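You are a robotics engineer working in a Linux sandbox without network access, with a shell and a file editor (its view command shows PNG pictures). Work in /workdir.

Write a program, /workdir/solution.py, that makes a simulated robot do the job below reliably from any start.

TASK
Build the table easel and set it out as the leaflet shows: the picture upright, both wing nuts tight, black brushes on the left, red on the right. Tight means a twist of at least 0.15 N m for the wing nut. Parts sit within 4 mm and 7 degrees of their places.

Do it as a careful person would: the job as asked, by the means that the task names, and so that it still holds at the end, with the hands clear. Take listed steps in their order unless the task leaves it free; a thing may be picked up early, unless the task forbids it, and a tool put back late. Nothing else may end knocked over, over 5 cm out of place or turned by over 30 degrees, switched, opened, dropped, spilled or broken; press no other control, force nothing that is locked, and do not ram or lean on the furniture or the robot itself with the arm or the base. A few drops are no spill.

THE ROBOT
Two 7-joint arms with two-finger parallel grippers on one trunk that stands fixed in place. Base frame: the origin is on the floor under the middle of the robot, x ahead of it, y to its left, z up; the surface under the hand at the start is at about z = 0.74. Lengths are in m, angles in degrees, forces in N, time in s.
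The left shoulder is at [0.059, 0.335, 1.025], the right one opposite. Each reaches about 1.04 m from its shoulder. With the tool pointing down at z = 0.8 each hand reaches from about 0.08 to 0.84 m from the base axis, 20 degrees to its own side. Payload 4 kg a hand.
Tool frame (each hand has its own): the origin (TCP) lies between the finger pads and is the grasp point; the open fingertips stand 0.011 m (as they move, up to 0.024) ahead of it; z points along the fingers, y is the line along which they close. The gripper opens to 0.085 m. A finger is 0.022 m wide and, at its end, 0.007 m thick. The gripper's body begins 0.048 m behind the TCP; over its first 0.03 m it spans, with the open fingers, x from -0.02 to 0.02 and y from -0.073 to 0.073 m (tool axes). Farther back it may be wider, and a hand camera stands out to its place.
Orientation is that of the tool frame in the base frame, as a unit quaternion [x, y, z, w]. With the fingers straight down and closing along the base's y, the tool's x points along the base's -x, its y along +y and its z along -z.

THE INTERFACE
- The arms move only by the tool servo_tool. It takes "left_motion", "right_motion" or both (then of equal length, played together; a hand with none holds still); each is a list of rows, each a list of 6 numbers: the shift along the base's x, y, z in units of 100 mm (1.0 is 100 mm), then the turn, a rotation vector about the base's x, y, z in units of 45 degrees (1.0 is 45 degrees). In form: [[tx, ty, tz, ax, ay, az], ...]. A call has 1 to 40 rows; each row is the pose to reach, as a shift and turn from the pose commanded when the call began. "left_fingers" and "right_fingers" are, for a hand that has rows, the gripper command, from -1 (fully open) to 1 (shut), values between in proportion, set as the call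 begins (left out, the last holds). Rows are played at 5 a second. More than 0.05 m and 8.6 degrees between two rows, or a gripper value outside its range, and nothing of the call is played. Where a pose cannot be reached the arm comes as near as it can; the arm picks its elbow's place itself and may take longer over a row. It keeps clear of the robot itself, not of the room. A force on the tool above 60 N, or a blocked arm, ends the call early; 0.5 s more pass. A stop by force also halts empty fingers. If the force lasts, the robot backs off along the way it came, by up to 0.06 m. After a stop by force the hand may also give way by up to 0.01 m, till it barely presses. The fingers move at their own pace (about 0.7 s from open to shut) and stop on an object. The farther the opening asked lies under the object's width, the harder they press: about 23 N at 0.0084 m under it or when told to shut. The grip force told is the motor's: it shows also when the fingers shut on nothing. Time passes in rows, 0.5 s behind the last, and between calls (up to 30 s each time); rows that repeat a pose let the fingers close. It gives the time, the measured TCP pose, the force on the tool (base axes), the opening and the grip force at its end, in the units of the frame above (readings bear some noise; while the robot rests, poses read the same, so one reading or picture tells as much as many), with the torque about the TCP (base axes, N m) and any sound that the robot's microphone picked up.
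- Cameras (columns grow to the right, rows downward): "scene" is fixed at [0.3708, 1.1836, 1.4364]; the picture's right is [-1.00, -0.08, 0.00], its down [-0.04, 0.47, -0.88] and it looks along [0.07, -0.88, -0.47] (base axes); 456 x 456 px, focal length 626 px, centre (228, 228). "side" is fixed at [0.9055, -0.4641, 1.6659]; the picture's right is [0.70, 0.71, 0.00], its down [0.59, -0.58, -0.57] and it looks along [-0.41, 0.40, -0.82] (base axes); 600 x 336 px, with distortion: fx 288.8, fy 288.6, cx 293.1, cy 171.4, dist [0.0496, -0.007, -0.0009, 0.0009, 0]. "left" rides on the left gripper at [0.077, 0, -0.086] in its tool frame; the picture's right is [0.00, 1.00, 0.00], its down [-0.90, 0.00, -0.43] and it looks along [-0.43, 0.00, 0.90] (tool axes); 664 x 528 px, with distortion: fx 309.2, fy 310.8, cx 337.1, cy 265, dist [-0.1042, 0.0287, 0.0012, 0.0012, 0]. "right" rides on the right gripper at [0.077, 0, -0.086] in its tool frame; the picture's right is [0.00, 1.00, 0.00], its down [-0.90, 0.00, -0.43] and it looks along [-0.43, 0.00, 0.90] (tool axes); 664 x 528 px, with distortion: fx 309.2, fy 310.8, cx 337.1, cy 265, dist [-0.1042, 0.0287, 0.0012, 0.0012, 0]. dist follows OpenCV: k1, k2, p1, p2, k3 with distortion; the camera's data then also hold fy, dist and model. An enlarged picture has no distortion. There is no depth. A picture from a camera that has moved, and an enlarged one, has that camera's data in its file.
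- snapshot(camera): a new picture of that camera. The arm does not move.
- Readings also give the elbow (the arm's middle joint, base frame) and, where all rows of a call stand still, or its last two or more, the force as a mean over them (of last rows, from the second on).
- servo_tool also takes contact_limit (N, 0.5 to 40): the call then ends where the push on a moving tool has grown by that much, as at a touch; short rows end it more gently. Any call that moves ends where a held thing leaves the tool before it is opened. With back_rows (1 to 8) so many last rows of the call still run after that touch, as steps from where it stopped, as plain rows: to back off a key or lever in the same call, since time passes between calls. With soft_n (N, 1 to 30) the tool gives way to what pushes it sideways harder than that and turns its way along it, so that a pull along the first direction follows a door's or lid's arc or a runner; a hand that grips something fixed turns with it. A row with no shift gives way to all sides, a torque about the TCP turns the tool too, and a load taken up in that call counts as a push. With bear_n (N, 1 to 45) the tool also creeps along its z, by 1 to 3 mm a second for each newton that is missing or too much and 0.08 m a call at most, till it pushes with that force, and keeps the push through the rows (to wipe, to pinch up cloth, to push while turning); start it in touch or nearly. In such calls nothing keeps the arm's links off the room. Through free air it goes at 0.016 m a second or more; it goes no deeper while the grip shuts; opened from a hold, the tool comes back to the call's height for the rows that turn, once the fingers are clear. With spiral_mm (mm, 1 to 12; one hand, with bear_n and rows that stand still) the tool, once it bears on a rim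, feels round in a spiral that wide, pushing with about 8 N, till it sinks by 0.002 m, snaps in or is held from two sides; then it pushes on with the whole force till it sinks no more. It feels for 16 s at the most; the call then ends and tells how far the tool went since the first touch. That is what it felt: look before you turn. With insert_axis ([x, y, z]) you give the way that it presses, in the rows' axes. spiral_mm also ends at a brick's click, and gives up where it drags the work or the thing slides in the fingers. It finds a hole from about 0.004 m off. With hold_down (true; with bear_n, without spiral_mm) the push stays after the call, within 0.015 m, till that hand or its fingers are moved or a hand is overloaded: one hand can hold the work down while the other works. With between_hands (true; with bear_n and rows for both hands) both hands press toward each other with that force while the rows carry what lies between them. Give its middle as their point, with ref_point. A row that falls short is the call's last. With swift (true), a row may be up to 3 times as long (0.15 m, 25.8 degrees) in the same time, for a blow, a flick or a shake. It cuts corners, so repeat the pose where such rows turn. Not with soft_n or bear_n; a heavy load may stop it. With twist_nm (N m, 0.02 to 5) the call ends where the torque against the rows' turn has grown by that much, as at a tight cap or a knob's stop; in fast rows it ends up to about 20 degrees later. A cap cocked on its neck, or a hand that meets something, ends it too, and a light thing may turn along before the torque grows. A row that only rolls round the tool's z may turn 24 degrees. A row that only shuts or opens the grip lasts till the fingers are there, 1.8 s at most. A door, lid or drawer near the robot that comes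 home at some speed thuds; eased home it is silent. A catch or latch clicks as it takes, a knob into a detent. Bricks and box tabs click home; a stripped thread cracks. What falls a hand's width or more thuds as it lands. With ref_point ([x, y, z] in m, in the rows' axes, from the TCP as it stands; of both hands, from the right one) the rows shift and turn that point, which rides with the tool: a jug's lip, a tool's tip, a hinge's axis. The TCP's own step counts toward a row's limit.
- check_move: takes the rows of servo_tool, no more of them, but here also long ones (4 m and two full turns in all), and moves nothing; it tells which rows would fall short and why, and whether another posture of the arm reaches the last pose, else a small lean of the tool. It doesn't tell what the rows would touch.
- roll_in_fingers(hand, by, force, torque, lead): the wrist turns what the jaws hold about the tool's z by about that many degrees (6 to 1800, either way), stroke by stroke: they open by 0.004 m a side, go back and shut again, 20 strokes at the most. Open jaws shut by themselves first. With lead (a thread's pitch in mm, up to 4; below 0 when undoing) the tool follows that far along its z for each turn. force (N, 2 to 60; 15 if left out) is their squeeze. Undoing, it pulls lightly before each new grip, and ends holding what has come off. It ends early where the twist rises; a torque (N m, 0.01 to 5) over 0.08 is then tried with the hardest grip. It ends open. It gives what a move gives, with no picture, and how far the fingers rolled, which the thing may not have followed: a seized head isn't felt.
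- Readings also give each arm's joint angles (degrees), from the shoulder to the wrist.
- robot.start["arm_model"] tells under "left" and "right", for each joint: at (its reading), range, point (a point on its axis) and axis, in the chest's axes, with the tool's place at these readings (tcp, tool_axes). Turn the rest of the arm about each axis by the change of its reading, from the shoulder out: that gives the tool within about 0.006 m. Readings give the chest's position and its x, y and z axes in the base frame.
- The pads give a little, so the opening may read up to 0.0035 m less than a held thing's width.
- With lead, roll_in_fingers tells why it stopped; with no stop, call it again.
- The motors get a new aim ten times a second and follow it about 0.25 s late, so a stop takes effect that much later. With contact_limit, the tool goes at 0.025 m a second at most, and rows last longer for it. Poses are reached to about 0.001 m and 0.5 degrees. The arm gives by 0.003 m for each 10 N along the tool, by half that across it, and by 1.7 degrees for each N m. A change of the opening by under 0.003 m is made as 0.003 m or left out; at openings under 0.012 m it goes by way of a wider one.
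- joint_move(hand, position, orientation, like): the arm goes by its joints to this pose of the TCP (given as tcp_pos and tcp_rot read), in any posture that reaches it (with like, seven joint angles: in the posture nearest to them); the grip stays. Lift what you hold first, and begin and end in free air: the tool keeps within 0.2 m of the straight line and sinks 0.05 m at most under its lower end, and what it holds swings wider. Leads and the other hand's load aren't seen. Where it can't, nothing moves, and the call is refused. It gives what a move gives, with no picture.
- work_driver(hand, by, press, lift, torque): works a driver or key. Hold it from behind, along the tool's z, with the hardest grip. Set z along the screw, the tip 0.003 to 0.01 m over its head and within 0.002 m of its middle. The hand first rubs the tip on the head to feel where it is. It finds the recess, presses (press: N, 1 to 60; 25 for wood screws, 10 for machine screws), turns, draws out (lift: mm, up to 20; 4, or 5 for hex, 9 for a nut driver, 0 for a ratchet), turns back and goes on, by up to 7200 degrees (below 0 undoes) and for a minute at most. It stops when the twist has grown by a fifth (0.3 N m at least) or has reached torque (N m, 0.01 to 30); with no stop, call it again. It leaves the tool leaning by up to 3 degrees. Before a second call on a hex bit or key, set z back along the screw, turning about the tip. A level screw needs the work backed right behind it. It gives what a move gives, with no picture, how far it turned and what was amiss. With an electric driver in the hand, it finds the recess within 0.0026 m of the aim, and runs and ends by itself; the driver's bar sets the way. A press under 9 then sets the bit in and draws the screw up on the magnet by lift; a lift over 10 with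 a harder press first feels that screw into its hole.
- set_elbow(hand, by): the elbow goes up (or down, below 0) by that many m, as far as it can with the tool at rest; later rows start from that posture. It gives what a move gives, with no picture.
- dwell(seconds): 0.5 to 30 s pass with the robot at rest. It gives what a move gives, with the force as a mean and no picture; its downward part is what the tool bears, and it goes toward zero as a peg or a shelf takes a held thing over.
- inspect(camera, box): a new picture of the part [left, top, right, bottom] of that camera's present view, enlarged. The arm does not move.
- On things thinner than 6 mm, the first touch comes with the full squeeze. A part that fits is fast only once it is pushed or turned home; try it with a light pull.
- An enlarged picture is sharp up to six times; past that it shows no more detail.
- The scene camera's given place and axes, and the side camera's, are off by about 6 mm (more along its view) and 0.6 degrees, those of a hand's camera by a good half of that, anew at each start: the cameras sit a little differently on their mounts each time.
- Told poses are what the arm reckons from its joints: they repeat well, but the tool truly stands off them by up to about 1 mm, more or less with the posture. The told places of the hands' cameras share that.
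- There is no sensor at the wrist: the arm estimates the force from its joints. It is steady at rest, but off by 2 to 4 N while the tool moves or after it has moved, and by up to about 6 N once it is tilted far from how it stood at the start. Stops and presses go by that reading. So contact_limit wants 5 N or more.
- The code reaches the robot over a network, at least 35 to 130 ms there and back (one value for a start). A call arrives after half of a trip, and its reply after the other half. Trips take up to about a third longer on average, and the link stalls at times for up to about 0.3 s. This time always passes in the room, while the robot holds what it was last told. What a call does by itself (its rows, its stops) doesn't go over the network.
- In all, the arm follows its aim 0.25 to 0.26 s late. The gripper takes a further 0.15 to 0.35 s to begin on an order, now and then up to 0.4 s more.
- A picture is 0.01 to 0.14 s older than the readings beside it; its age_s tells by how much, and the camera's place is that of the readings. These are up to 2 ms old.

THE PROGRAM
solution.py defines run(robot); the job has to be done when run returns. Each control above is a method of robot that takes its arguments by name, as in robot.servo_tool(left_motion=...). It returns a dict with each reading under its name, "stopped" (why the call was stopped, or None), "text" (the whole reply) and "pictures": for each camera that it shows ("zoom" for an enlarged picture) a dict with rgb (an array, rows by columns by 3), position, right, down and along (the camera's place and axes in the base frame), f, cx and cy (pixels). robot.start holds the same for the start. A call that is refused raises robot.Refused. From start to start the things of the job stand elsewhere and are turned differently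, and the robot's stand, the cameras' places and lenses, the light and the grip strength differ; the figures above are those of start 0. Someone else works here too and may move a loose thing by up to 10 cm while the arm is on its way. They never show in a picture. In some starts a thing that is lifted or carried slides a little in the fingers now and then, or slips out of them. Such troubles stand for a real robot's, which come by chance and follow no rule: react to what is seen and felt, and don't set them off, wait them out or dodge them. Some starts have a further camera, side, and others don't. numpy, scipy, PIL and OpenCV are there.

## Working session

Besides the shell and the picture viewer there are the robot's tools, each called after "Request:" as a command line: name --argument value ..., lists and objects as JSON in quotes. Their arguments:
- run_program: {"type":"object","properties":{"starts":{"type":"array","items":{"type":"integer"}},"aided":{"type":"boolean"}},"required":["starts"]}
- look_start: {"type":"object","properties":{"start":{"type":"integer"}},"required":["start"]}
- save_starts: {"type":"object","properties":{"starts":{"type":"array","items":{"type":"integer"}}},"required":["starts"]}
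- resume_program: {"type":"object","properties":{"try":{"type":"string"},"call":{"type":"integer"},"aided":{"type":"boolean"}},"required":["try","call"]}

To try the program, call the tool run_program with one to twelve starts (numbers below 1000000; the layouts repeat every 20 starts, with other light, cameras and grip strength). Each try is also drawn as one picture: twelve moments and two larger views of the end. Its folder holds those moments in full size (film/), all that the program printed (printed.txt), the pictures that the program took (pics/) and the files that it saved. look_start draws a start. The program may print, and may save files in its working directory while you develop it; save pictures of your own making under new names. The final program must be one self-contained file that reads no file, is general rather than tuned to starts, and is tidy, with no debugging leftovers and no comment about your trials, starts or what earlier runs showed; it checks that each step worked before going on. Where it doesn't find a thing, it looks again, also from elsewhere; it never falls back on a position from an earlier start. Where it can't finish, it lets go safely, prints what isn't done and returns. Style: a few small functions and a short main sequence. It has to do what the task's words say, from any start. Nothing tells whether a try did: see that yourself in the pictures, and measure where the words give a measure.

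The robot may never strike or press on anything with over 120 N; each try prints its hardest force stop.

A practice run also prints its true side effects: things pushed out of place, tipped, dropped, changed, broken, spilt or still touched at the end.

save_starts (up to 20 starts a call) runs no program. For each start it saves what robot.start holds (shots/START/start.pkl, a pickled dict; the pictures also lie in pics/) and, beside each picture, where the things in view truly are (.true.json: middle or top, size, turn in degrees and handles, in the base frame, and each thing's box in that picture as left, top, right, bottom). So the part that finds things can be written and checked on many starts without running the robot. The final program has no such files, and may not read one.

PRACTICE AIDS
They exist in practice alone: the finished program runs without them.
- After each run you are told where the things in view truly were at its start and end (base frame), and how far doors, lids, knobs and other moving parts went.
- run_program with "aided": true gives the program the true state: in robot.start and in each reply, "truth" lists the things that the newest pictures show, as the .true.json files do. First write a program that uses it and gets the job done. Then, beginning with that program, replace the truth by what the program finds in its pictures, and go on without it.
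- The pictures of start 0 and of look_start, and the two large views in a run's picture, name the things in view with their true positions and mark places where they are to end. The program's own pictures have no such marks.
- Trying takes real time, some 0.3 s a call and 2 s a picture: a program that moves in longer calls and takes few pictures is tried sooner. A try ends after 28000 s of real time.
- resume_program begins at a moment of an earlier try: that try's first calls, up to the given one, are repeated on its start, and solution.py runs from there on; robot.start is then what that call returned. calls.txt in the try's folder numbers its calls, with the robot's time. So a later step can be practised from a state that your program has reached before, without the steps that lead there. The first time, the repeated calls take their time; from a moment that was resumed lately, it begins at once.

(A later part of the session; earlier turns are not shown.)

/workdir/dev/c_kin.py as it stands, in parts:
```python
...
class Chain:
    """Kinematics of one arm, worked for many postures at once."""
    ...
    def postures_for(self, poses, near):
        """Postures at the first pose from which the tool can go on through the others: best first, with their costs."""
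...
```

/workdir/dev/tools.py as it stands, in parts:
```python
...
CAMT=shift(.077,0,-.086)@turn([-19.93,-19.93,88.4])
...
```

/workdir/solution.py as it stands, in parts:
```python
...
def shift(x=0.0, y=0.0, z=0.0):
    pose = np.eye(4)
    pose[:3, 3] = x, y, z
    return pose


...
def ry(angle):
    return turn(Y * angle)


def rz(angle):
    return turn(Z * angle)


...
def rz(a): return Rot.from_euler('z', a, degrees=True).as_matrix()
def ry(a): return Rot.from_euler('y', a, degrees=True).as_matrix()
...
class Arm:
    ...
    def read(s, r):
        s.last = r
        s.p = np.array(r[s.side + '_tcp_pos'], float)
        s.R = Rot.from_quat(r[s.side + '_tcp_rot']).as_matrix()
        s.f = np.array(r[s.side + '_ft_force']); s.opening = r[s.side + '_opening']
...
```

View /tmp/a.png

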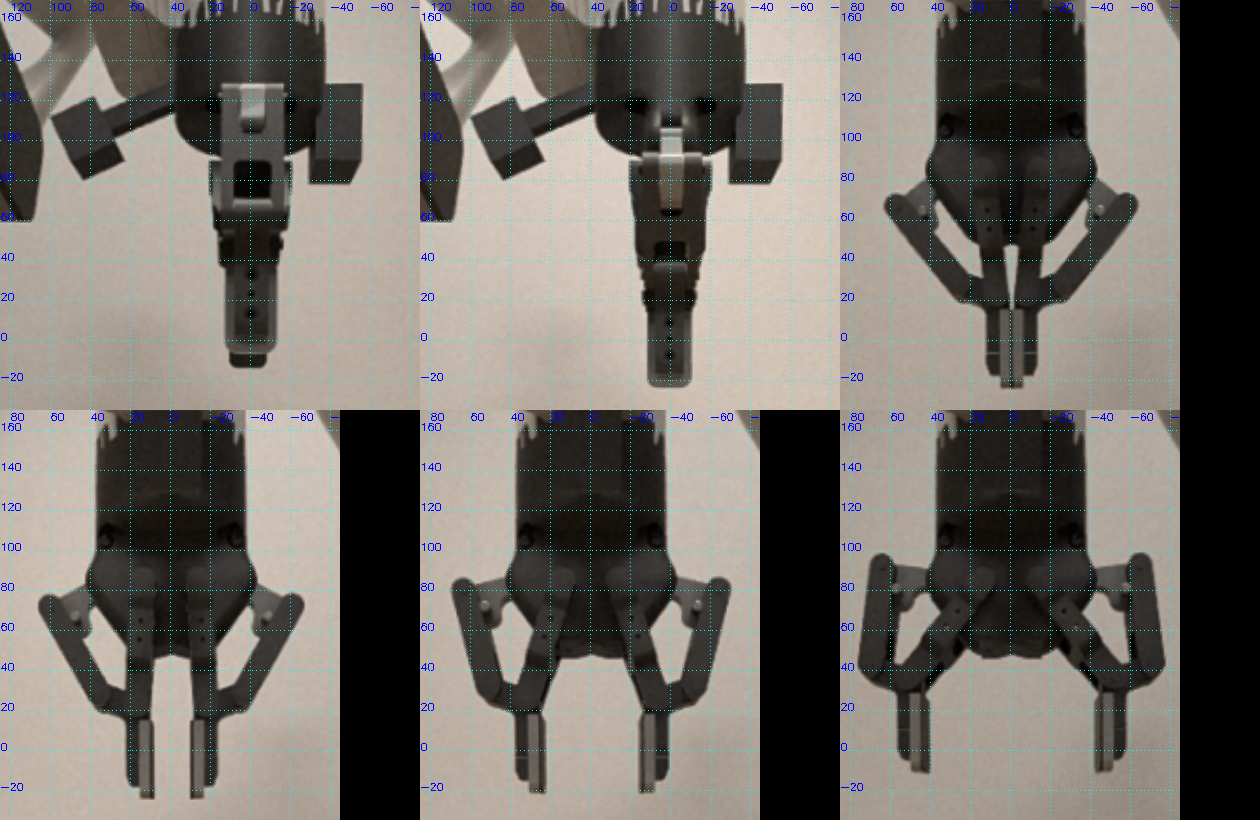

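```bash
cd /workdir
python3 - <<'EOF'
exec(open('/workdir/dev/tools.py').read()); exec(open('/workdir/dev/c_kin.py').read())
d=pickle.load(open('/workdir/shots/0/start.pkl','rb'))
D4=np.diag([-1.,1,-1,1])
for h,sy in (('left',.06),('left',-.06),('right',-.06)):
    C=Chain(d,h); print(h,sy)
    for by in (-.09,-.04,0,.05,.12):
        o=[]
        for bx in np.arange(.38,.60,.02):
            E=shift(bx,by,.74)@shift(.057,sy,.055)@ry(11)
            q,c=C.postures_for([E@shift(z=z)@D4@rz(180) for z in (.25,.215)],np.array(d[h+'_joint angles']))
            o.append(f'{bx:.2f}:{c[0]:4.1f}' if len(c) else f'{bx:.2f}:  - ')
        print(by,*o)
EOF
```

```text
left 0.06
-0.09 0.38: 1.7 0.40: 2.3 0.42: 3.4 0.44:  -  0.46:  -  0.48:  -  0.50:  -  0.52:  -  0.54:  -  0.56:  -  0.58:  - 
-0.04 0.38: 1.1 0.40: 1.4 0.42: 1.8 0.44: 2.6 0.46: 4.1 0.48:  -  0.50:  -  0.52:  -  0.54:  -  0.56:  -  0.58:  - 
0 0.38: 0.8 0.40: 1.0 0.42: 1.3 0.44: 1.8 0.46: 2.6 0.48: 4.1 0.50:  -  0.52:  -  0.54:  -  0.56:  -  0.58:  - 
0.05 0.38: 0.6 0.40: 0.8 0.42: 1.0 0.44: 1.3 0.46: 1.8 0.48: 2.5 0.50: 4.0 0.52:  -  0.54:  -  0.56:  -  0.58:  - 
0.12 0.38: 0.5 0.40: 0.6 0.42: 0.7 0.44: 0.9 0.46: 1.2 0.48: 1.7 0.50: 2.5 0.52: 4.0 0.54:  -  0.56:  -  0.58:  - 
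left -0.06
-0.09 0.38:  -  0.40:  -  0.42:  -  0.44:  -  0.46:  -  0.48:  -  0.50:  -  0.52:  -  0.54:  -  0.56:  -  0.58:  - 
-0.04 0.38: 5.1 0.40:  -  0.42:  -  0.44:  -  0.46:  -  0.48:  -  0.50:  -  0.52:  -  0.54:  -  0.56:  -  0.58:  - 
0 0.38: 2.5 0.40: 3.6 0.42:  -  0.44:  -  0.46:  -  0.48:  -  0.50:  -  0.52:  -  0.54:  -  0.56:  -  0.58:  - 
0.05 0.38: 1.3 0.40: 1.8 0.42: 2.5 0.44: 3.9 0.46:  -  0.48:  -  0.50:  -  0.52:  -  0.54:  -  0.56:  -  0.58:  - 
0.12 0.38: 0.8 0.40: 1.0 0.42: 1.3 0.44: 1.8 0.46: 2.6 0.48: 4.1 0.50:  -  0.52:  -  0.54:  -  0.56:  -  0.58:  - 
right -0.06
-0.09 0.38: 0.7 0.40: 0.8 0.42: 1.0 0.44: 1.2 0.46: 1.6 0.48: 2.2 0.50: 3.1 0.52:  -  0.54:  -  0.56:  -  0.58:  - 
-0.04 0.38: 0.9 0.40: 1.0 0.42: 1.2 0.44: 1.5 0.46: 2.0 0.48: 2.9 0.50:  -  0.52:  -  0.54:  -  0.56:  -  0.58:  - 
0 0.38: 1.0 0.40: 1.2 0.42: 1.5 0.44: 2.0 0.46: 2.7 0.48: 4.2 0.50:  -  0.52:  -  0.54:  -  0.56:  -  0.58:  - 
0.05 0.38: 1.3 0.40: 1.7 0.42: 2.2 0.44: 3.1 0.46:  -  0.48:  -  0.50:  -  0.52:  -  0.54:  -  0.56:  -  0.58:  - 
0.12 0.38: 2.7 0.40: 3.8 0.42:  -  0.44:  -  0.46:  -  0.48:  -  0.50:  -  0.52:  -  0.54:  -  0.56:  -  0.58:  - 
```

```bash
cd /workdir; ls -la . dev runs
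```

```text
.:
total 56
drwxr-xr-x  7 agent agent  4096 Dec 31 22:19 .
drwxr-xr-x 22 root  root   4096 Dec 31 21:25 ..
drwxr-xr-x  2 agent agent  4096 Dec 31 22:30 dev
drwxr-xr-x  2 agent agent  4096 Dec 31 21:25 pics
drwxr-xr-x  7 agent agent  4096 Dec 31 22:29 runs
drwxr-xr-x 22 agent agent  4096 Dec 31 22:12 shots
-rw-r--r--  1 agent agent 22568 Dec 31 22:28 solution.py
drwxr-xr-x  3 agent agent  4096 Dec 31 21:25 start0

dev:
total 88224
drwxr-xr-x 2 agent agent     4096 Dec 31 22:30 .
drwxr-xr-x 7 agent agent     4096 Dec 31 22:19 ..
-rw-r--r-- 1 agent agent     6928 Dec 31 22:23 a_geometry.py
-rw-r--r-- 1 agent agent     6613 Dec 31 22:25 b_view.py
-rw-r--r-- 1 agent agent     4124 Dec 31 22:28 c_kin.py
-rw-r--r-- 1 agent agent     1751 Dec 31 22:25 dim_base.py
-rw-r--r-- 1 agent agent     2386 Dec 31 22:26 dim_left.py
-rw-r--r-- 1 agent agent     2839 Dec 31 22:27 dim_right.py
-rw-r--r-- 1 agent agent 24233120 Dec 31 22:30 grip.pkl
-rw-r--r-- 1 agent agent      910 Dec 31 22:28 kin.py
-rw-r--r-- 1 agent agent     2527 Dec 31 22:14 lib0.py
-rw-r--r-- 1 agent agent      649 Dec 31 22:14 mont.py
-rw-r--r-- 1 agent agent      293 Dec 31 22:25 mounts0.pkl
-rw-r--r-- 1 agent agent 66034048 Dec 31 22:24 survey0.pkl
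-rw-r--r-- 1 agent agent     5401 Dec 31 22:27 tools.py

runs:
total 28
drwxr-xr-x 7 agent agent 4096 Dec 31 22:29 .
drwxr-xr-x 7 agent agent 4096 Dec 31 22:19 ..
drwxr-xr-x 4 agent agent 4096 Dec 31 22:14 002_start0
drwxr-xr-x 4 agent agent 4096 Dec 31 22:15 003_start0
drwxr-xr-x 4 agent agent 4096 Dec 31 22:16 004_start0
drwxr-xr-x 4 agent agent 4096 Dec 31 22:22 005_start0
drwxr-xr-x 4 agent agent 4096 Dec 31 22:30 006_start0
```

```bash
cd /workdir; cat dev/a_geometry.py dev/b_view.py dev/c_kin.py
```

```text
import cv2
import numpy as np
from scipy.spatial.transform import Rotation

# ----------------------------------------------------------------------------------------------
# Poses: 4 x 4 matrices. Lengths in m, angles in degrees.
# ----------------------------------------------------------------------------------------------
MM = 0.001
X, Y, Z = np.eye(3)


def shift(x=0.0, y=0.0, z=0.0):
    pose = np.eye(4)
    pose[:3, 3] = x, y, z
    return pose


def turn(vector):
    pose = np.eye(4)
    pose[:3, :3] = cv2.Rodrigues(np.radians(np.asarray(vector, float)))[0]
    return pose


def rx(angle):
    return turn(X * angle)


def ry(angle):
    return turn(Y * angle)


def rz(angle):
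    return turn(Z * angle)


def inv(pose):
    out = np.eye(4)
    out[:3, :3] = pose[:3, :3].T
    out[:3, 3] = -pose[:3, :3].T @ pose[:3, 3]
    return out


def nudge(six):
    """A small pose from three shifts in mm and three turns in degrees."""
    pose = turn(six[3:])
    pose[:3, 3] = np.asarray(six[:3]) * MM
    return pose


def place_of(pose):
    return pose[:3, 3].copy()


def turn_of(pose):
    return Rotation.from_matrix(pose[:3, :3]).as_rotvec(degrees=True)


def yaw_of(pose):
    return np.degrees(np.arctan2(pose[1, 0] - pose[0, 1], pose[0, 0] + pose[1, 1]))


def apart(a, b):
    """Distance and angle between two poses."""
    return np.linalg.norm(a[:3, 3] - b[:3, 3]), np.linalg.norm(turn_of(inv(a) @ b))


def carry(pose, points):
    return np.asarray(points) @ pose[:3, :3].T + pose[:3, 3]


def unit(vectors):
    vectors = np.asarray(vectors, float)
    return vectors / np.maximum(np.linalg.norm(vectors, axis=-1, keepdims=True), 1e-12)


def wrap(angle):
    return (angle + 180.0) % 360.0 - 180.0


class Shape:
    """A part as the cameras and the planner know it, given in mm: sharp edges, rods and solid boxes."""

    def __init__(self, pitch=4.0):
        self.pitch = pitch
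        self.edges = np.zeros((0, 4, 3))    # point, tangent, and the normals of the two faces that meet there
        self.rods = []
        self.boxes = []                     # pose of the middle, half sizes

    def edge(self, a, b, face, other=None, frame=np.eye(4), count=None):
        a, b = np.array(a, float), np.array(b, float)
        count = count or int(np.clip(np.linalg.norm(b - a) / self.pitch, 3, 24))
        points = (a + np.outer((np.arange(count) + 1) / (count + 1), b - a)) * MM
        return self._add(points, unit(b - a), face, face if other is None else other, frame)

    def outline(self, corners, face=Z, frame=np.eye(4), count=None):
        for a, b in zip(corners, list(corners[1:]) + [corners[0]]):
            self.edge(a, b, face, frame=frame, count=count)
        return self

    def square(self, x, y, z, side, frame=np.eye(4)):
        h = side / 2
        corners = [(x - h, y - h, z), (x + h, y - h, z), (x + h, y + h, z), (x - h, y + h, z)]
        return self.outline(corners, frame=frame, count=7)

    def ring(self, x, y, z, radius, face=Z, frame=np.eye(4), count=20, wall=False):
        angle = (np.arange(count) + 0.5) * 2 * np.pi / count
        out = np.c_[np.cos(angle), np.sin(angle), 0 * angle]
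        return self._add((out * radius + (x, y, z)) * MM, np.cross(Z, out), face, out if wall else face, frame)

    def rod(self, a, b, radius, end_radius=None, count=10):
        steps = (np.arange(count) + 0.5) / count
        a, b = np.array(a, float), np.array(b, float)
        radii = radius + steps * ((end_radius or radius) - radius)
        self.rods.append(((a + np.outer(steps, b - a)) * MM, unit(b - a), radii * MM))
        return self

    def solid(self, low, high, frame=np.eye(4)):
        low, high = np.array(low, float) * MM, np.array(high, float) * MM
        self.boxes.append((frame @ shift(*(low + high) / 2), (high - low) / 2))
        return self

    def block(self, low, high, frame=np.eye(4), foot=False):
        """A solid box with its edges; those of its underside only with foot."""
        ends = np.array([low, high], float)
        for along in range(3):
            i, j = (along + 1) % 3, (along + 2) % 3
            for side_i, side_j in ((0, 0), (0, 1), (1, 0), (1, 1)):
                a = ends[0].copy()
                a[i], a[j] = ends[side_i, i], ends[side_j, j]
                b = a.copy()
                b[along] = ends[1, along]
                if foot or b[2] > ends[0, 2]:
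                    faces = np.eye(3)[i] * (2 * side_i - 1), np.eye(3)[j] * (2 * side_j - 1)
                    self.edge(a, b, *faces, frame=frame)
        return self.solid(low, high, frame)

    def _add(self, points, tangent, face, other, frame):
        rows = np.stack([np.broadcast_to(v, points.shape) for v in (points, tangent, face, other)], 1)
        rows = rows @ frame[:3, :3].T
        rows[:, 0] += frame[:3, 3]
        self.edges = np.concatenate([self.edges, rows])
        return self

    def contour(self, eye):
        """Points and tangents of the edges and rod outlines, and which of them face an eye at that place."""
        points, tangents = [self.edges[:, 0]], [self.edges[:, 1]]
        sight = unit(eye - points[0])
        facing = [np.einsum('ij,ikj->ik', sight, self.edges[:, 2:]).max(axis=1, initial=-1) > 0.08]
        for middles, axis, radii in self.rods:
            sight = eye - middles
            sight -= np.outer(sight @ axis, axis)
            sine = np.minimum(radii / np.maximum(np.linalg.norm(sight, axis=1), 1e-9), 1)[:, None]
            for side in (-1, 1):
                out = unit(sight) * sine + side * np.cross(axis, unit(sight)) * np.sqrt(1 - sine ** 2)
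                points.append(middles + out * radii[:, None])
                tangents.append(np.broadcast_to(axis, middles.shape))
                facing.append(sine[:, 0] < 0.5)
        return np.concatenate(points), np.concatenate(tangents), np.concatenate(facing)

    def boxes_at(self, pose):
        return [(pose @ middle, half) for middle, half in self.boxes]


def hidden(eye, points, boxes):
    """Which of the points lie behind one of the boxes, seen from the eye."""
    behind = np.zeros(len(points), bool)
    for pose, half in boxes:
        local = inv(pose)
        start = carry(local, eye)
        way = carry(local, points) - start
        way[np.abs(way) < 1e-9] = 1e-9
        half = half - 0.3 * MM
        cuts = np.stack([(-half - start) / way, (half - start) / way])
        enter, leave = cuts.min(axis=0).max(axis=1), cuts.max(axis=0).min(axis=1)
        behind |= (enter < leave) & (leave > 0) & (enter < 0.995)
    return behind


def gaps(points, boxes):
    """The distance of each point from the nearest box, below 0 inside one."""
    nearest = np.full(len(points), 1.0)
    for pose, half in boxes:
        over = np.abs(carry(inv(pose), points)) - half
        nearest = np.minimum(nearest, np.linalg.norm(np.maximum(over, 0), axis=1) + np.minimum(over.max(axis=1), 0))
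    return nearest


# ----------------------------------------------------------------------------------------------
# Pictures, and fitting shapes to the edges in them
# ----------------------------------------------------------------------------------------------
class View:
    """A picture with its lens. mount holds the correction of its camera's told pose."""

    def __init__(self, picture, mount, screens=()):
        self.rgb = np.asarray(picture['rgb'])
        self.size = self.rgb.shape[1::-1]
        self.focal = np.array([picture['f'], picture.get('fy', picture['f'])])
        self.centre = np.array([picture['cx'], picture['cy']]) - 0.5
        self.dist = np.array(picture.get('dist', np.zeros(5)), float)
        self.told = shift(*picture['position'])
        axes = np.array([picture[key] for key in ('right', 'down', 'along')], float).T
        self.told[:3, :3] = Rotation.from_matrix(axes).as_matrix()
        self.mount = mount
        self.screens = list(screens)
        self.tone = cv2.GaussianBlur(np.log(self.rgb.astype(np.float32) + 25), (0, 0), 0.8)

    @property
    def pose(self):
        return self.told @ nudge(self.mount)

    def project(self, points):
        """Pixels of points of the base frame; far outside the picture for those behind the camera."""
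        local = carry(inv(self.pose), points)
        depth = np.maximum(local[..., 2], 1e-3)
        x, y = np.clip(local[..., 0] / depth, -2, 2), np.clip(local[..., 1] / depth, -2, 2)
        k1, k2, p1, p2, k3 = self.dist
        r2 = x * x + y * y
        gain = 1 + r2 * (k1 + r2 * (k2 + r2 * k3))
        bent = (x * gain + 2 * p1 * x * y + p2 * (r2 + 2 * x * x), y * gain + p1 * (r2 + 2 * y * y) + 2 * p2 * x * y)
        return np.stack(bent, -1) * self.focal + self.centre

    def rays(self, pixels):
        lens = np.array([[self.focal[0], 0, self.centre[0]], [0, self.focal[1], self.centre[1]], [0, 0, 1]])
        flat = cv2.undistortPoints(np.array(pixels, float).reshape(-1, 1, 2), lens, self.dist)[:, 0]
        return unit(np.c_[flat, np.ones(len(flat))] @ self.pose[:3, :3].T)

    def inside(self, pixels, border=3):
        return np.all((pixels >= border) & (pixels < np.array(self.size) - 1 - border), axis=-1)

    def sample(self, image, pixels):
        """The image's values at an array of pixels of two or three dimensions."""
        grid = np.asarray(pixels, np.float32)
        grid = grid[None] if grid.ndim == 2 else grid
        values = cv2.remap(image, grid[..., 0], grid[..., 1], cv2.INTER_LINEAR, borderMode=cv2.BORDER_REPLICATE)
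        return values[0] if np.ndim(pixels) == 2 else values

    def contour(self, shape, pose, screens=()):
        """The shape's edge points that this view shows: points and tangents in the shape's frame, and their numbers."""
        eye = place_of(self.pose)
        points, tangents, facing = shape.contour(carry(inv(pose), eye))
        world = carry(pose, points)
        index = np.flatnonzero(facing & self.inside(self.project(world)))
        index = index[~hidden(eye, world[index], shape.boxes_at(pose) + self.screens + list(screens))]
        return points[index], tangents[index], index

    def trace(self, pose, points, tangents):
        """Pixels of edge points, the edges' normals in the picture, and the pixels that a mm makes there."""
        pixels = self.project(carry(pose, points))
        along = unit(self.project(carry(pose, points + 0.2 * MM * tangents)) - pixels)
        scale = self.focal[0] * MM / np.linalg.norm(carry(pose, points) - place_of(self.pose), axis=-1)
        return pixels, along[..., ::-1] * (1, -1), scale

    def find_edges(self, pixels, normals, reach):
        """Looks along each normal for the edge that is strongest and near: its offset in pixels and its strength."""
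        span = int(np.ceil(np.max(reach, initial=2))) + 2
        steps = np.arange(-span, span + 0.1, 0.5)
        line = pixels[:, None] + steps[None, :, None] * normals[:, None]
        along = (normals[:, ::-1] * (1, -1))[:, None]
        profile = sum(self.sample(self.tone, line + k * along) for k in (-1.5, 0, 1.5)) / 3
        slope = np.linalg.norm(profile[:, 4:] - profile[:, :-4], axis=2)
        steps = steps[3:-3]
        left, middle, right = slope[:, :-2], slope[:, 1:-1], slope[:, 2:]
        peak = (middle >= left) & (middle > right) & (np.abs(steps) <= reach[:, None])
        merit = peak * np.minimum(middle, 0.35) * np.exp(-0.5 * (steps / (0.7 * reach[:, None])) ** 2)
        best = np.arange(len(pixels)), merit.argmax(axis=1)
        bend = np.minimum(left[best] - 2 * middle[best] + right[best], -1e-6)
        offset = steps[best[1]] + np.clip(0.25 * (left[best] - right[best]) / bend, -0.5, 0.5)
        return offset, middle[best] * peak[best]

    def contrast(self, shape, pose, changes, blur, screens=()):
        """How well the picture's edges, give or take blur mm, suit the shape at each pose @ change."""
        points, tangents, _ = self.contour(shape, pose, screens)
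        if len(points) < 8:
            return np.zeros(len(changes))
        pick = np.unique(np.linspace(0, len(points) - 1, 160).astype(int))
        ends = np.stack([points[pick], points[pick] + MM * tangents[pick]])
        gap = max(1.0, blur * np.median(self.trace(pose, points, tangents)[2]))
        scores = []
        for some in np.array_split(pose @ changes, len(changes) // 2000 + 1):
            pixels, ahead = self.project(np.einsum('mij,enj->emni', some[:, :3, :3], ends) + some[:, None, :3, 3])
            across = unit(ahead - pixels)[..., ::-1] * (gap, -gap)
            step = np.linalg.norm(self.sample(self.tone, pixels + across) - self.sample(self.tone, pixels - across), axis=2)
            scores.append((np.minimum(step, 0.45) * self.inside(pixels)).mean(axis=1))
        return np.concatenate(scores) / 0.45


def grid(*ranges):
    """Small poses: every mix of the six ranges (half width, step), as for nudge; None leaves one out."""
    axes = [np.arange(-r[0], r[0] + 1e-6, r[1]) if r else [0.0] for r in ranges + (None,) * (6 - len(ranges))]
    mixes = np.stack(np.meshgrid(*axes), -1).reshape(-1, 6)
    poses = np.tile(np.eye(4), (len(mixes), 1, 1))
    poses[:, :3, :3] = Rotation.from_rotvec(mixes[:, 3:], degrees=True).as_matrix()
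    poses[:, :3, 3] = mixes[:, :3] * MM
    return poses


def search(views, shape, pose, changes, blur, screens=()):
    """The pose @ change that suits the views best, and its score from 0 to 1."""
    scores = np.mean([view.contrast(shape, pose, changes, blur, screens) for view in views], axis=0)
    return pose @ changes[scores.argmax()], scores.max()


# ----------------------------------------------------------------------------------------------
# The arm's joints
# ----------------------------------------------------------------------------------------------
class Chain:
    """Kinematics of one arm, worked for many postures at once."""

    def __init__(self, start, side):
        model = start['arm_model'][side]
        chest = shift(*start['chest position'])
        chest[:3, :3] = np.array(start['chest axes']).T
        self.at = np.array(model['at'])
        self.low, self.high = np.array(model['range']).T
        self.points = carry(chest, model['point'])
        self.axes = unit(np.array(model['axis']) @ chest[:3, :3].T)
        self.tool = chest @ shift(*model['tcp'])
        self.tool[:3, :3] = Rotation.from_matrix(chest[:3, :3] @ np.array(model['tool_axes']).T).as_matrix()
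        spread = np.random.default_rng(0).uniform(-1, 1, (48, 7))
        self.seeds = (0, 40, 0, 80, 0, 50, 0) + spread * (70, 25, 100, 30, 120, 60, 170)

    def forward(self, postures):
        """The tool's poses, and the joints' places and axes."""
        angles = np.radians(np.atleast_2d(postures) - self.at)
        poses = np.tile(np.eye(4), (len(angles), 1, 1))
        places, axes = [], []
        for point, axis, angle in zip(self.points, self.axes, angles.T):
            places.append(poses[:, :3, :3] @ point + poses[:, :3, 3])
            axes.append(poses[:, :3, :3] @ axis)
            skew = np.cross(np.eye(3), axis)
            turned = np.eye(3) + np.sin(angle)[:, None, None] * skew + (1 - np.cos(angle))[:, None, None] * (skew @ skew)
            poses[:, :3, :3] = poses[:, :3, :3] @ turned
            poses[:, :3, 3] = places[-1] - poses[:, :3, :3] @ point
        return poses @ self.tool, np.stack(places, 1), np.stack(axes, 1)

    def solve(self, goal, postures, rounds=14):
        """Each posture moved as little as need be to bring the tool to the goal, and whether that worked."""
        postures = np.array(postures, float)
        for _ in range(rounds):
            poses, places, axes = self.forward(postures)
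            twist = Rotation.from_matrix(goal[:3, :3] @ poses[:, :3, :3].transpose(0, 2, 1)).as_rotvec()
            error = np.c_[goal[:3, 3] - poses[:, :3, 3], 0.3 * twist]
            jacobian = np.concatenate([np.cross(axes, poses[:, None, :3, 3] - places), 0.3 * axes], 2)
            square = jacobian.transpose(0, 2, 1) @ jacobian + 1e-4 * np.eye(6)
            step = np.degrees(jacobian @ np.linalg.solve(square, error[..., None]))[..., 0]
            postures += step / np.maximum(1, np.abs(step).max(axis=1, keepdims=True) / 35)
        return postures, np.linalg.norm(error, axis=1) < 1 * MM

    def strain(self, postures):
        """A cost for postures: joints near their ends, a low elbow, or one that is swung inward."""
        room = np.minimum(postures - self.low, self.high - postures)
        elbows = self.forward(postures)[1][:, 3]
        inward = (self.points[0, 1] - elbows[:, 1]) * np.sign(self.points[0, 1])
        cost = (np.maximum(0, 1 - room / 24) ** 2).sum(axis=1) * 4 + (np.maximum(0, 1.33 - elbows[:, 2]) / 0.12) ** 2
        return cost + (np.maximum(0, inward - 0.1) / 0.12) ** 2 + np.where(room.min(axis=1) < 4, np.inf, 0)

    def postures_for(self, poses, near):
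        """Postures at the first pose from which the tool can go on through the others: best first, with their costs."""
        first, reached = self.solve(poses[0], np.vstack([near, self.seeds]), rounds=22)
        first = wrap(first[reached])
        postures, cost = first, self.strain(first) if len(first) else np.zeros(0)
        for pose in poses[1:]:
            keep = np.isfinite(cost)
            if not keep.any():
                break
            first, (postures, reached) = first[keep], self.solve(pose, postures[keep])
            cost = np.where(reached, np.maximum(cost[keep], self.strain(postures)), np.inf)
        cost = cost + np.abs(first - near) @ (3, 3, 2, 2, 1, 1, 0.7) / 400
        order = [i for i in np.argsort(cost) if np.isfinite(cost[i])]
        return first[order], cost[order]
```

```bash
cd /workdir; cat dev/tools.py dev/lib0.py dev/mont.py
```

```text
import sys, pickle, glob, os
for f in ['a_geometry','b_view']:
    exec(open(f'/workdir/dev/{f}.py').read())
np.set_printoptions(precision=2, suppress=True, linewidth=200)
def draw(view, items, k=1, img=None):
    im = cv2.resize(np.ascontiguousarray(view.rgb[:,:,::-1]),None,fx=k,fy=k,interpolation=cv2.INTER_CUBIC) if img is None else img
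    for shape,pose in items:
        P,T,_=view.contour(shape,pose)
        for u,v in view.project(carry(pose,P)):
            cv2.circle(im,(int(round(((u+.5)*k-.5)*16)),int(round(((v+.5)*k-.5)*16))),16,(255,0,255),-1,cv2.LINE_AA,4)
    return im
def sheet(ims, cols, w=None, out='/tmp/a.png'):
    if w: ims=[cv2.resize(i,(w,int(i.shape[0]*w/i.shape[1])),interpolation=cv2.INTER_AREA) for i in ims]
    w=max(i.shape[1] for i in ims); h=max(i.shape[0] for i in ims); rows=(len(ims)+cols-1)//cols
    M=np.zeros((rows*h,cols*w,3),np.uint8)
    for i,im in enumerate(ims): M[(i//cols)*h:(i//cols)*h+im.shape[0],(i%cols)*w:(i%cols)*w+im.shape[1]]=im
    cv2.imwrite(out,M)
def ortho(view, frame, xr, yr, res):
    xs=np.arange(xr[1],xr[0],-res); ys=np.arange(yr[1],yr[0],-res)
    G=np.stack(np.meshgrid(xs,ys,indexing='ij'),-1); G=np.concatenate([G,np.zeros_like(G[...,:1])],-1)*MM
    im=np.ascontiguousarray(view.sample(view.rgb,view.project(carry(frame,G)))[:,:,::-1])
    for x in np.arange(np.ceil(xr[0]/20)*20,xr[1],20):
        r=min(im.shape[0]-1,int((xr[1]-x)/res)); im[r,::4]=(255,255,0); cv2.putText(im,f'{x:.0f}',(0,r),0,.35,(255,0,0))
    for y in np.arange(np.ceil(yr[0]/20)*20,yr[1],20):
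        c=min(im.shape[1]-1,int((yr[1]-y)/res)); im[::4,c]=(255,255,0); cv2.putText(im,f'{y:.0f}',(c,10),0,.35,(255,0,0))
    return im
def fit_dims(views, build, par, free, mounts=(), reaches=(5,4,3,2,1.5,1,1,.7,.7), per_view=0.0, quiet=False):
    """build(par)->[(shape,pose)]; free names; mounts: arrays adjusted in place; per_view: sigma mm of own camera offsets"""
    par=dict(par); base=[v.mount for v in views]; own=np.zeros((len(views),6))
    m0=[m.copy() for m in mounts]
    def setx(x):
        p=dict(par); p.update(zip(free,x[:len(free)])); k=len(free)
        for m in mounts: m[:]=x[k:k+6]; k+=6
        for i,v in enumerate(views): v.mount=base[i]+(x[k+6*i:k+6*i+6] if per_view else 0)
        return p
    x=np.r_[[par[k] for k in free],*mounts,own.ravel() if per_view else []]
    w0=np.r_[[1/20]*len(free),*[[1/4]*3+[1/.5]*3]*len(mounts),([1/per_view]*3+[1/(per_view*.15)]*3)*len(views) if per_view else []]
    x0=x.copy()
    for reach in reaches:
        items=build(setx(x)); M=[]
        for vi,v in enumerate(views):
            for ii,(s,T) in enumerate(items):
                P,D,idx=v.contour(s,T,[b for jj,(s2,T2) in enumerate(items) if jj!=ii for b in s2.boxes_at(T2)])
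                if len(P)==0: continue
                px,n,sc=v.trace(T,P,D); off,st=v.find_edges(px,n,np.maximum(reach*sc,2))
                ok=st>0.05
                M.append((vi,ii,idx[ok],(px+n*off[:,None])[ok],n[ok],sc[ok]))
        def res(x,items=None,only=None,r0=None):
            p=setx(x); items=items or build(p); out=[]
            for j,(vi,ii,idx,q,n,sc) in enumerate(M):
                if only is not None and vi!=only: out.append(r0[j]); continue
                s,T=items[ii]; v=views[vi]
                P=s.contour(carry(inv(T),place_of(v.pose)))[0][idx]
                out.append(((v.project(carry(T,P))-q)*n).sum(1)/sc)
            return out
        R0=res(x); r=np.concatenate(R0); nf=len(free); nm=nf+6*len(mounts)
        J=np.stack([(np.concatenate(res(x+1e-3*np.eye(len(x))[k],None if k<nf else items,(k-nm)//6 if k>=nm else None,R0))-r)/1e-3 for k in range(len(x))],1)
        d=np.zeros(len(x))
        for it in range(12):
            e=r+J@d; c=max(reach*(0.6 if it<4 else .25),.2); w=1/(1+(e/c)**2)**2/0.3**2
            d=np.linalg.solve(J.T@(J*w[:,None])+np.diag(w0**2),-J.T@(w*r)-w0**2*(x-x0))
        x=x+d
    p=setx(x); e=r+J@d
    if not quiet:
        print('n',len(e),'inl',np.mean(abs(e)<.3).round(2),'med',np.median(abs(e)).round(3)); print({k:round(float(p[k]),2) for k in free}); print(*mounts)
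    fit_dims.own=x[nm:].reshape(-1,6)
    for i,v in enumerate(views): v.mount=base[i]
    return p
def tool_of(rd,s):
    T=shift(*rd[s+'_tcp_pos']); T[:3,:3]=Rotation.from_quat(rd[s+'_tcp_rot']).as_matrix(); return T
def grip_boxes(o=0.085):
    s=Shape(); h=o*500
    for g in (1,-1):
        s.solid((-14,min(g*(h-2),g*(h+22)),-32),(14,max(g*(h-2),g*(h+22)),24))
    s.solid((-22,-78,-80),(22,-20,-15)); s.solid((-22,20,-80),(22,78,-15)); s.solid((-22,-78,-80),(22,78,-44))
    return s
def load_survey(f,mounts):
    L=pickle.load(open(f,'rb'))
    return L,[View(l[3],mounts[l[1]],grip_boxes().boxes_at(tool_of(l[2],l[1]))) for l in L]

def coarse_mount(vs,shape,pose,mount):
    best=None
    G=grid((12,2),(12,2),(12,4))
    sc=0
    for v in vs:
        C=inv(pose)@v.pose
        sc=sc+v.contrast(shape,pose,C@np.linalg.inv(G)@inv(C),1.5)
    mount[:3]+=place_of(G[sc.argmax()])*1000; print('coarse',mount,sc.max()/len(vs))
import json
CAMT=shift(.077,0,-.086)@turn([-19.93,-19.93,88.4])
def from_run(run,n,mount):
    j=json.load(open(f'/workdir/runs/{run}/pics/{n}.json')); j['rgb']=cv2.imread(f'/workdir/runs/{run}/pics/{n}.png')[:,:,::-1]
    return View(j,mount)
def hit(v,px,frame):
    o=carry(inv(frame),place_of(v.pose)); d=v.rays(px)@frame[:3,:3]
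    return (o+d*(-o[2]/d[:,2:]))*1000
import numpy as np, cv2, pickle
from scipy.spatial.transform import Rotation as Rot

DOWN = np.diag([-1.0, 1.0, -1.0])
def rz(a): return Rot.from_euler('z', a, degrees=True).as_matrix()
def ry(a): return Rot.from_euler('y', a, degrees=True).as_matrix()
def rx(a): return Rot.from_euler('x', a, degrees=True).as_matrix()

class Arm:
    def __init__(s, robot, side):
        s.robot, s.side = robot, side
        s.read(robot.start)
    def read(s, r):
        s.last = r
        s.p = np.array(r[s.side + '_tcp_pos'], float)
        s.R = Rot.from_quat(r[s.side + '_tcp_rot']).as_matrix()
        s.f = np.array(r[s.side + '_ft_force']); s.opening = r[s.side + '_opening']
    def go(s, p=None, R=None, step=0.04, turn=7.5, grip=None, **kw):
        p = s.p if p is None else np.array(p, float); R = s.R if R is None else R
        d = p - s.p; w = Rot.from_matrix(R @ s.R.T).as_rotvec(degrees=True)
        n = int(max(1, np.ceil(np.linalg.norm(d) / step), np.ceil(np.linalg.norm(w) / turn)))
        n = min(n, 40)
        rows = [list(np.r_[d * 10, w / 45] * (i + 1) / n) for i in range(n)]
        a = {s.side + '_motion': rows}
        if grip is not None: a[s.side + '_fingers'] = grip
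        r = s.robot.servo_tool(**a, **kw); s.read(r)
        if r['stopped']: print('STOP', r['stopped'])
        return r
def save(name, pic):
    cv2.imwrite(name + '.png', np.ascontiguousarray(pic['rgb'][:, :, ::-1]))
    pickle.dump(pic, open(name + '.pkl', 'wb'))
CAM = np.array([0.077, 0, -0.086]); CAMZ = np.array([-0.43, 0, 0.903])
def project(pic, P):
    P = np.atleast_2d(P) - pic['position']
    x, y, z = P @ pic['right'], P @ pic['down'], P @ pic['along']
    x, y = x / z, y / z
    if 'dist' in pic:
        k1, k2, p1, p2, k3 = pic['dist']; r2 = x * x + y * y; g = 1 + k1 * r2 + k2 * r2 * r2 + k3 * r2 ** 3
        x, y = x * g + 2 * p1 * x * y + p2 * (r2 + 2 * x * x), y * g + p1 * (r2 + 2 * y * y) + 2 * p2 * x * y
    return np.c_[pic['cx'] + pic['f'] * x, pic['cy'] + pic.get('fy', pic['f']) * y]
def zoom_at(robot, arm, P, half, base=None):
    pic = dict(robot.start['pictures'][arm.side])
    pic['position'] = arm.p + arm.R @ CAM
    pic['right'] = arm.R @ [0, 1, 0]; pic['down'] = arm.R @ [-.903, 0, -.43]; pic['along'] = arm.R @ CAMZ
    u, v = project(pic, np.array(P))[0]
    d = (np.array(P) - pic['position']) @ pic['along']
    h = half / d * 309
    box = [int(max(0, u - h)), int(max(0, v - h * .8)), int(min(664, u + h)), int(min(528, v + h * .8))]
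    return robot.inspect(camera=arm.side, box=box)
import sys,cv2,numpy as np
# mont.py out cols width rot files...
out,cols,w,rot=sys.argv[1],int(sys.argv[2]),int(sys.argv[3]),int(sys.argv[4])
ims=[]
for f in sys.argv[5:]:
    im=cv2.imread(f)
    if rot: im=im[::-1,::-1]
    im=cv2.resize(im,(w,int(im.shape[0]*w/im.shape[1])),interpolation=cv2.INTER_AREA if w<im.shape[1] else cv2.INTER_CUBIC)
    cv2.putText(im,f.split('/')[-1][:-4],(4,14),0,0.45,(0,255,255),1)
    ims.append(im)
h=max(i.shape[0] for i in ims); rows=(len(ims)+cols-1)//cols
M=np.zeros((rows*h,cols*w,3),np.uint8)
for i,im in enumerate(ims): M[(i//cols)*h:(i//cols)*h+im.shape[0],(i%cols)*w:(i%cols+1)*w]=im
cv2.imwrite(out,M)
```

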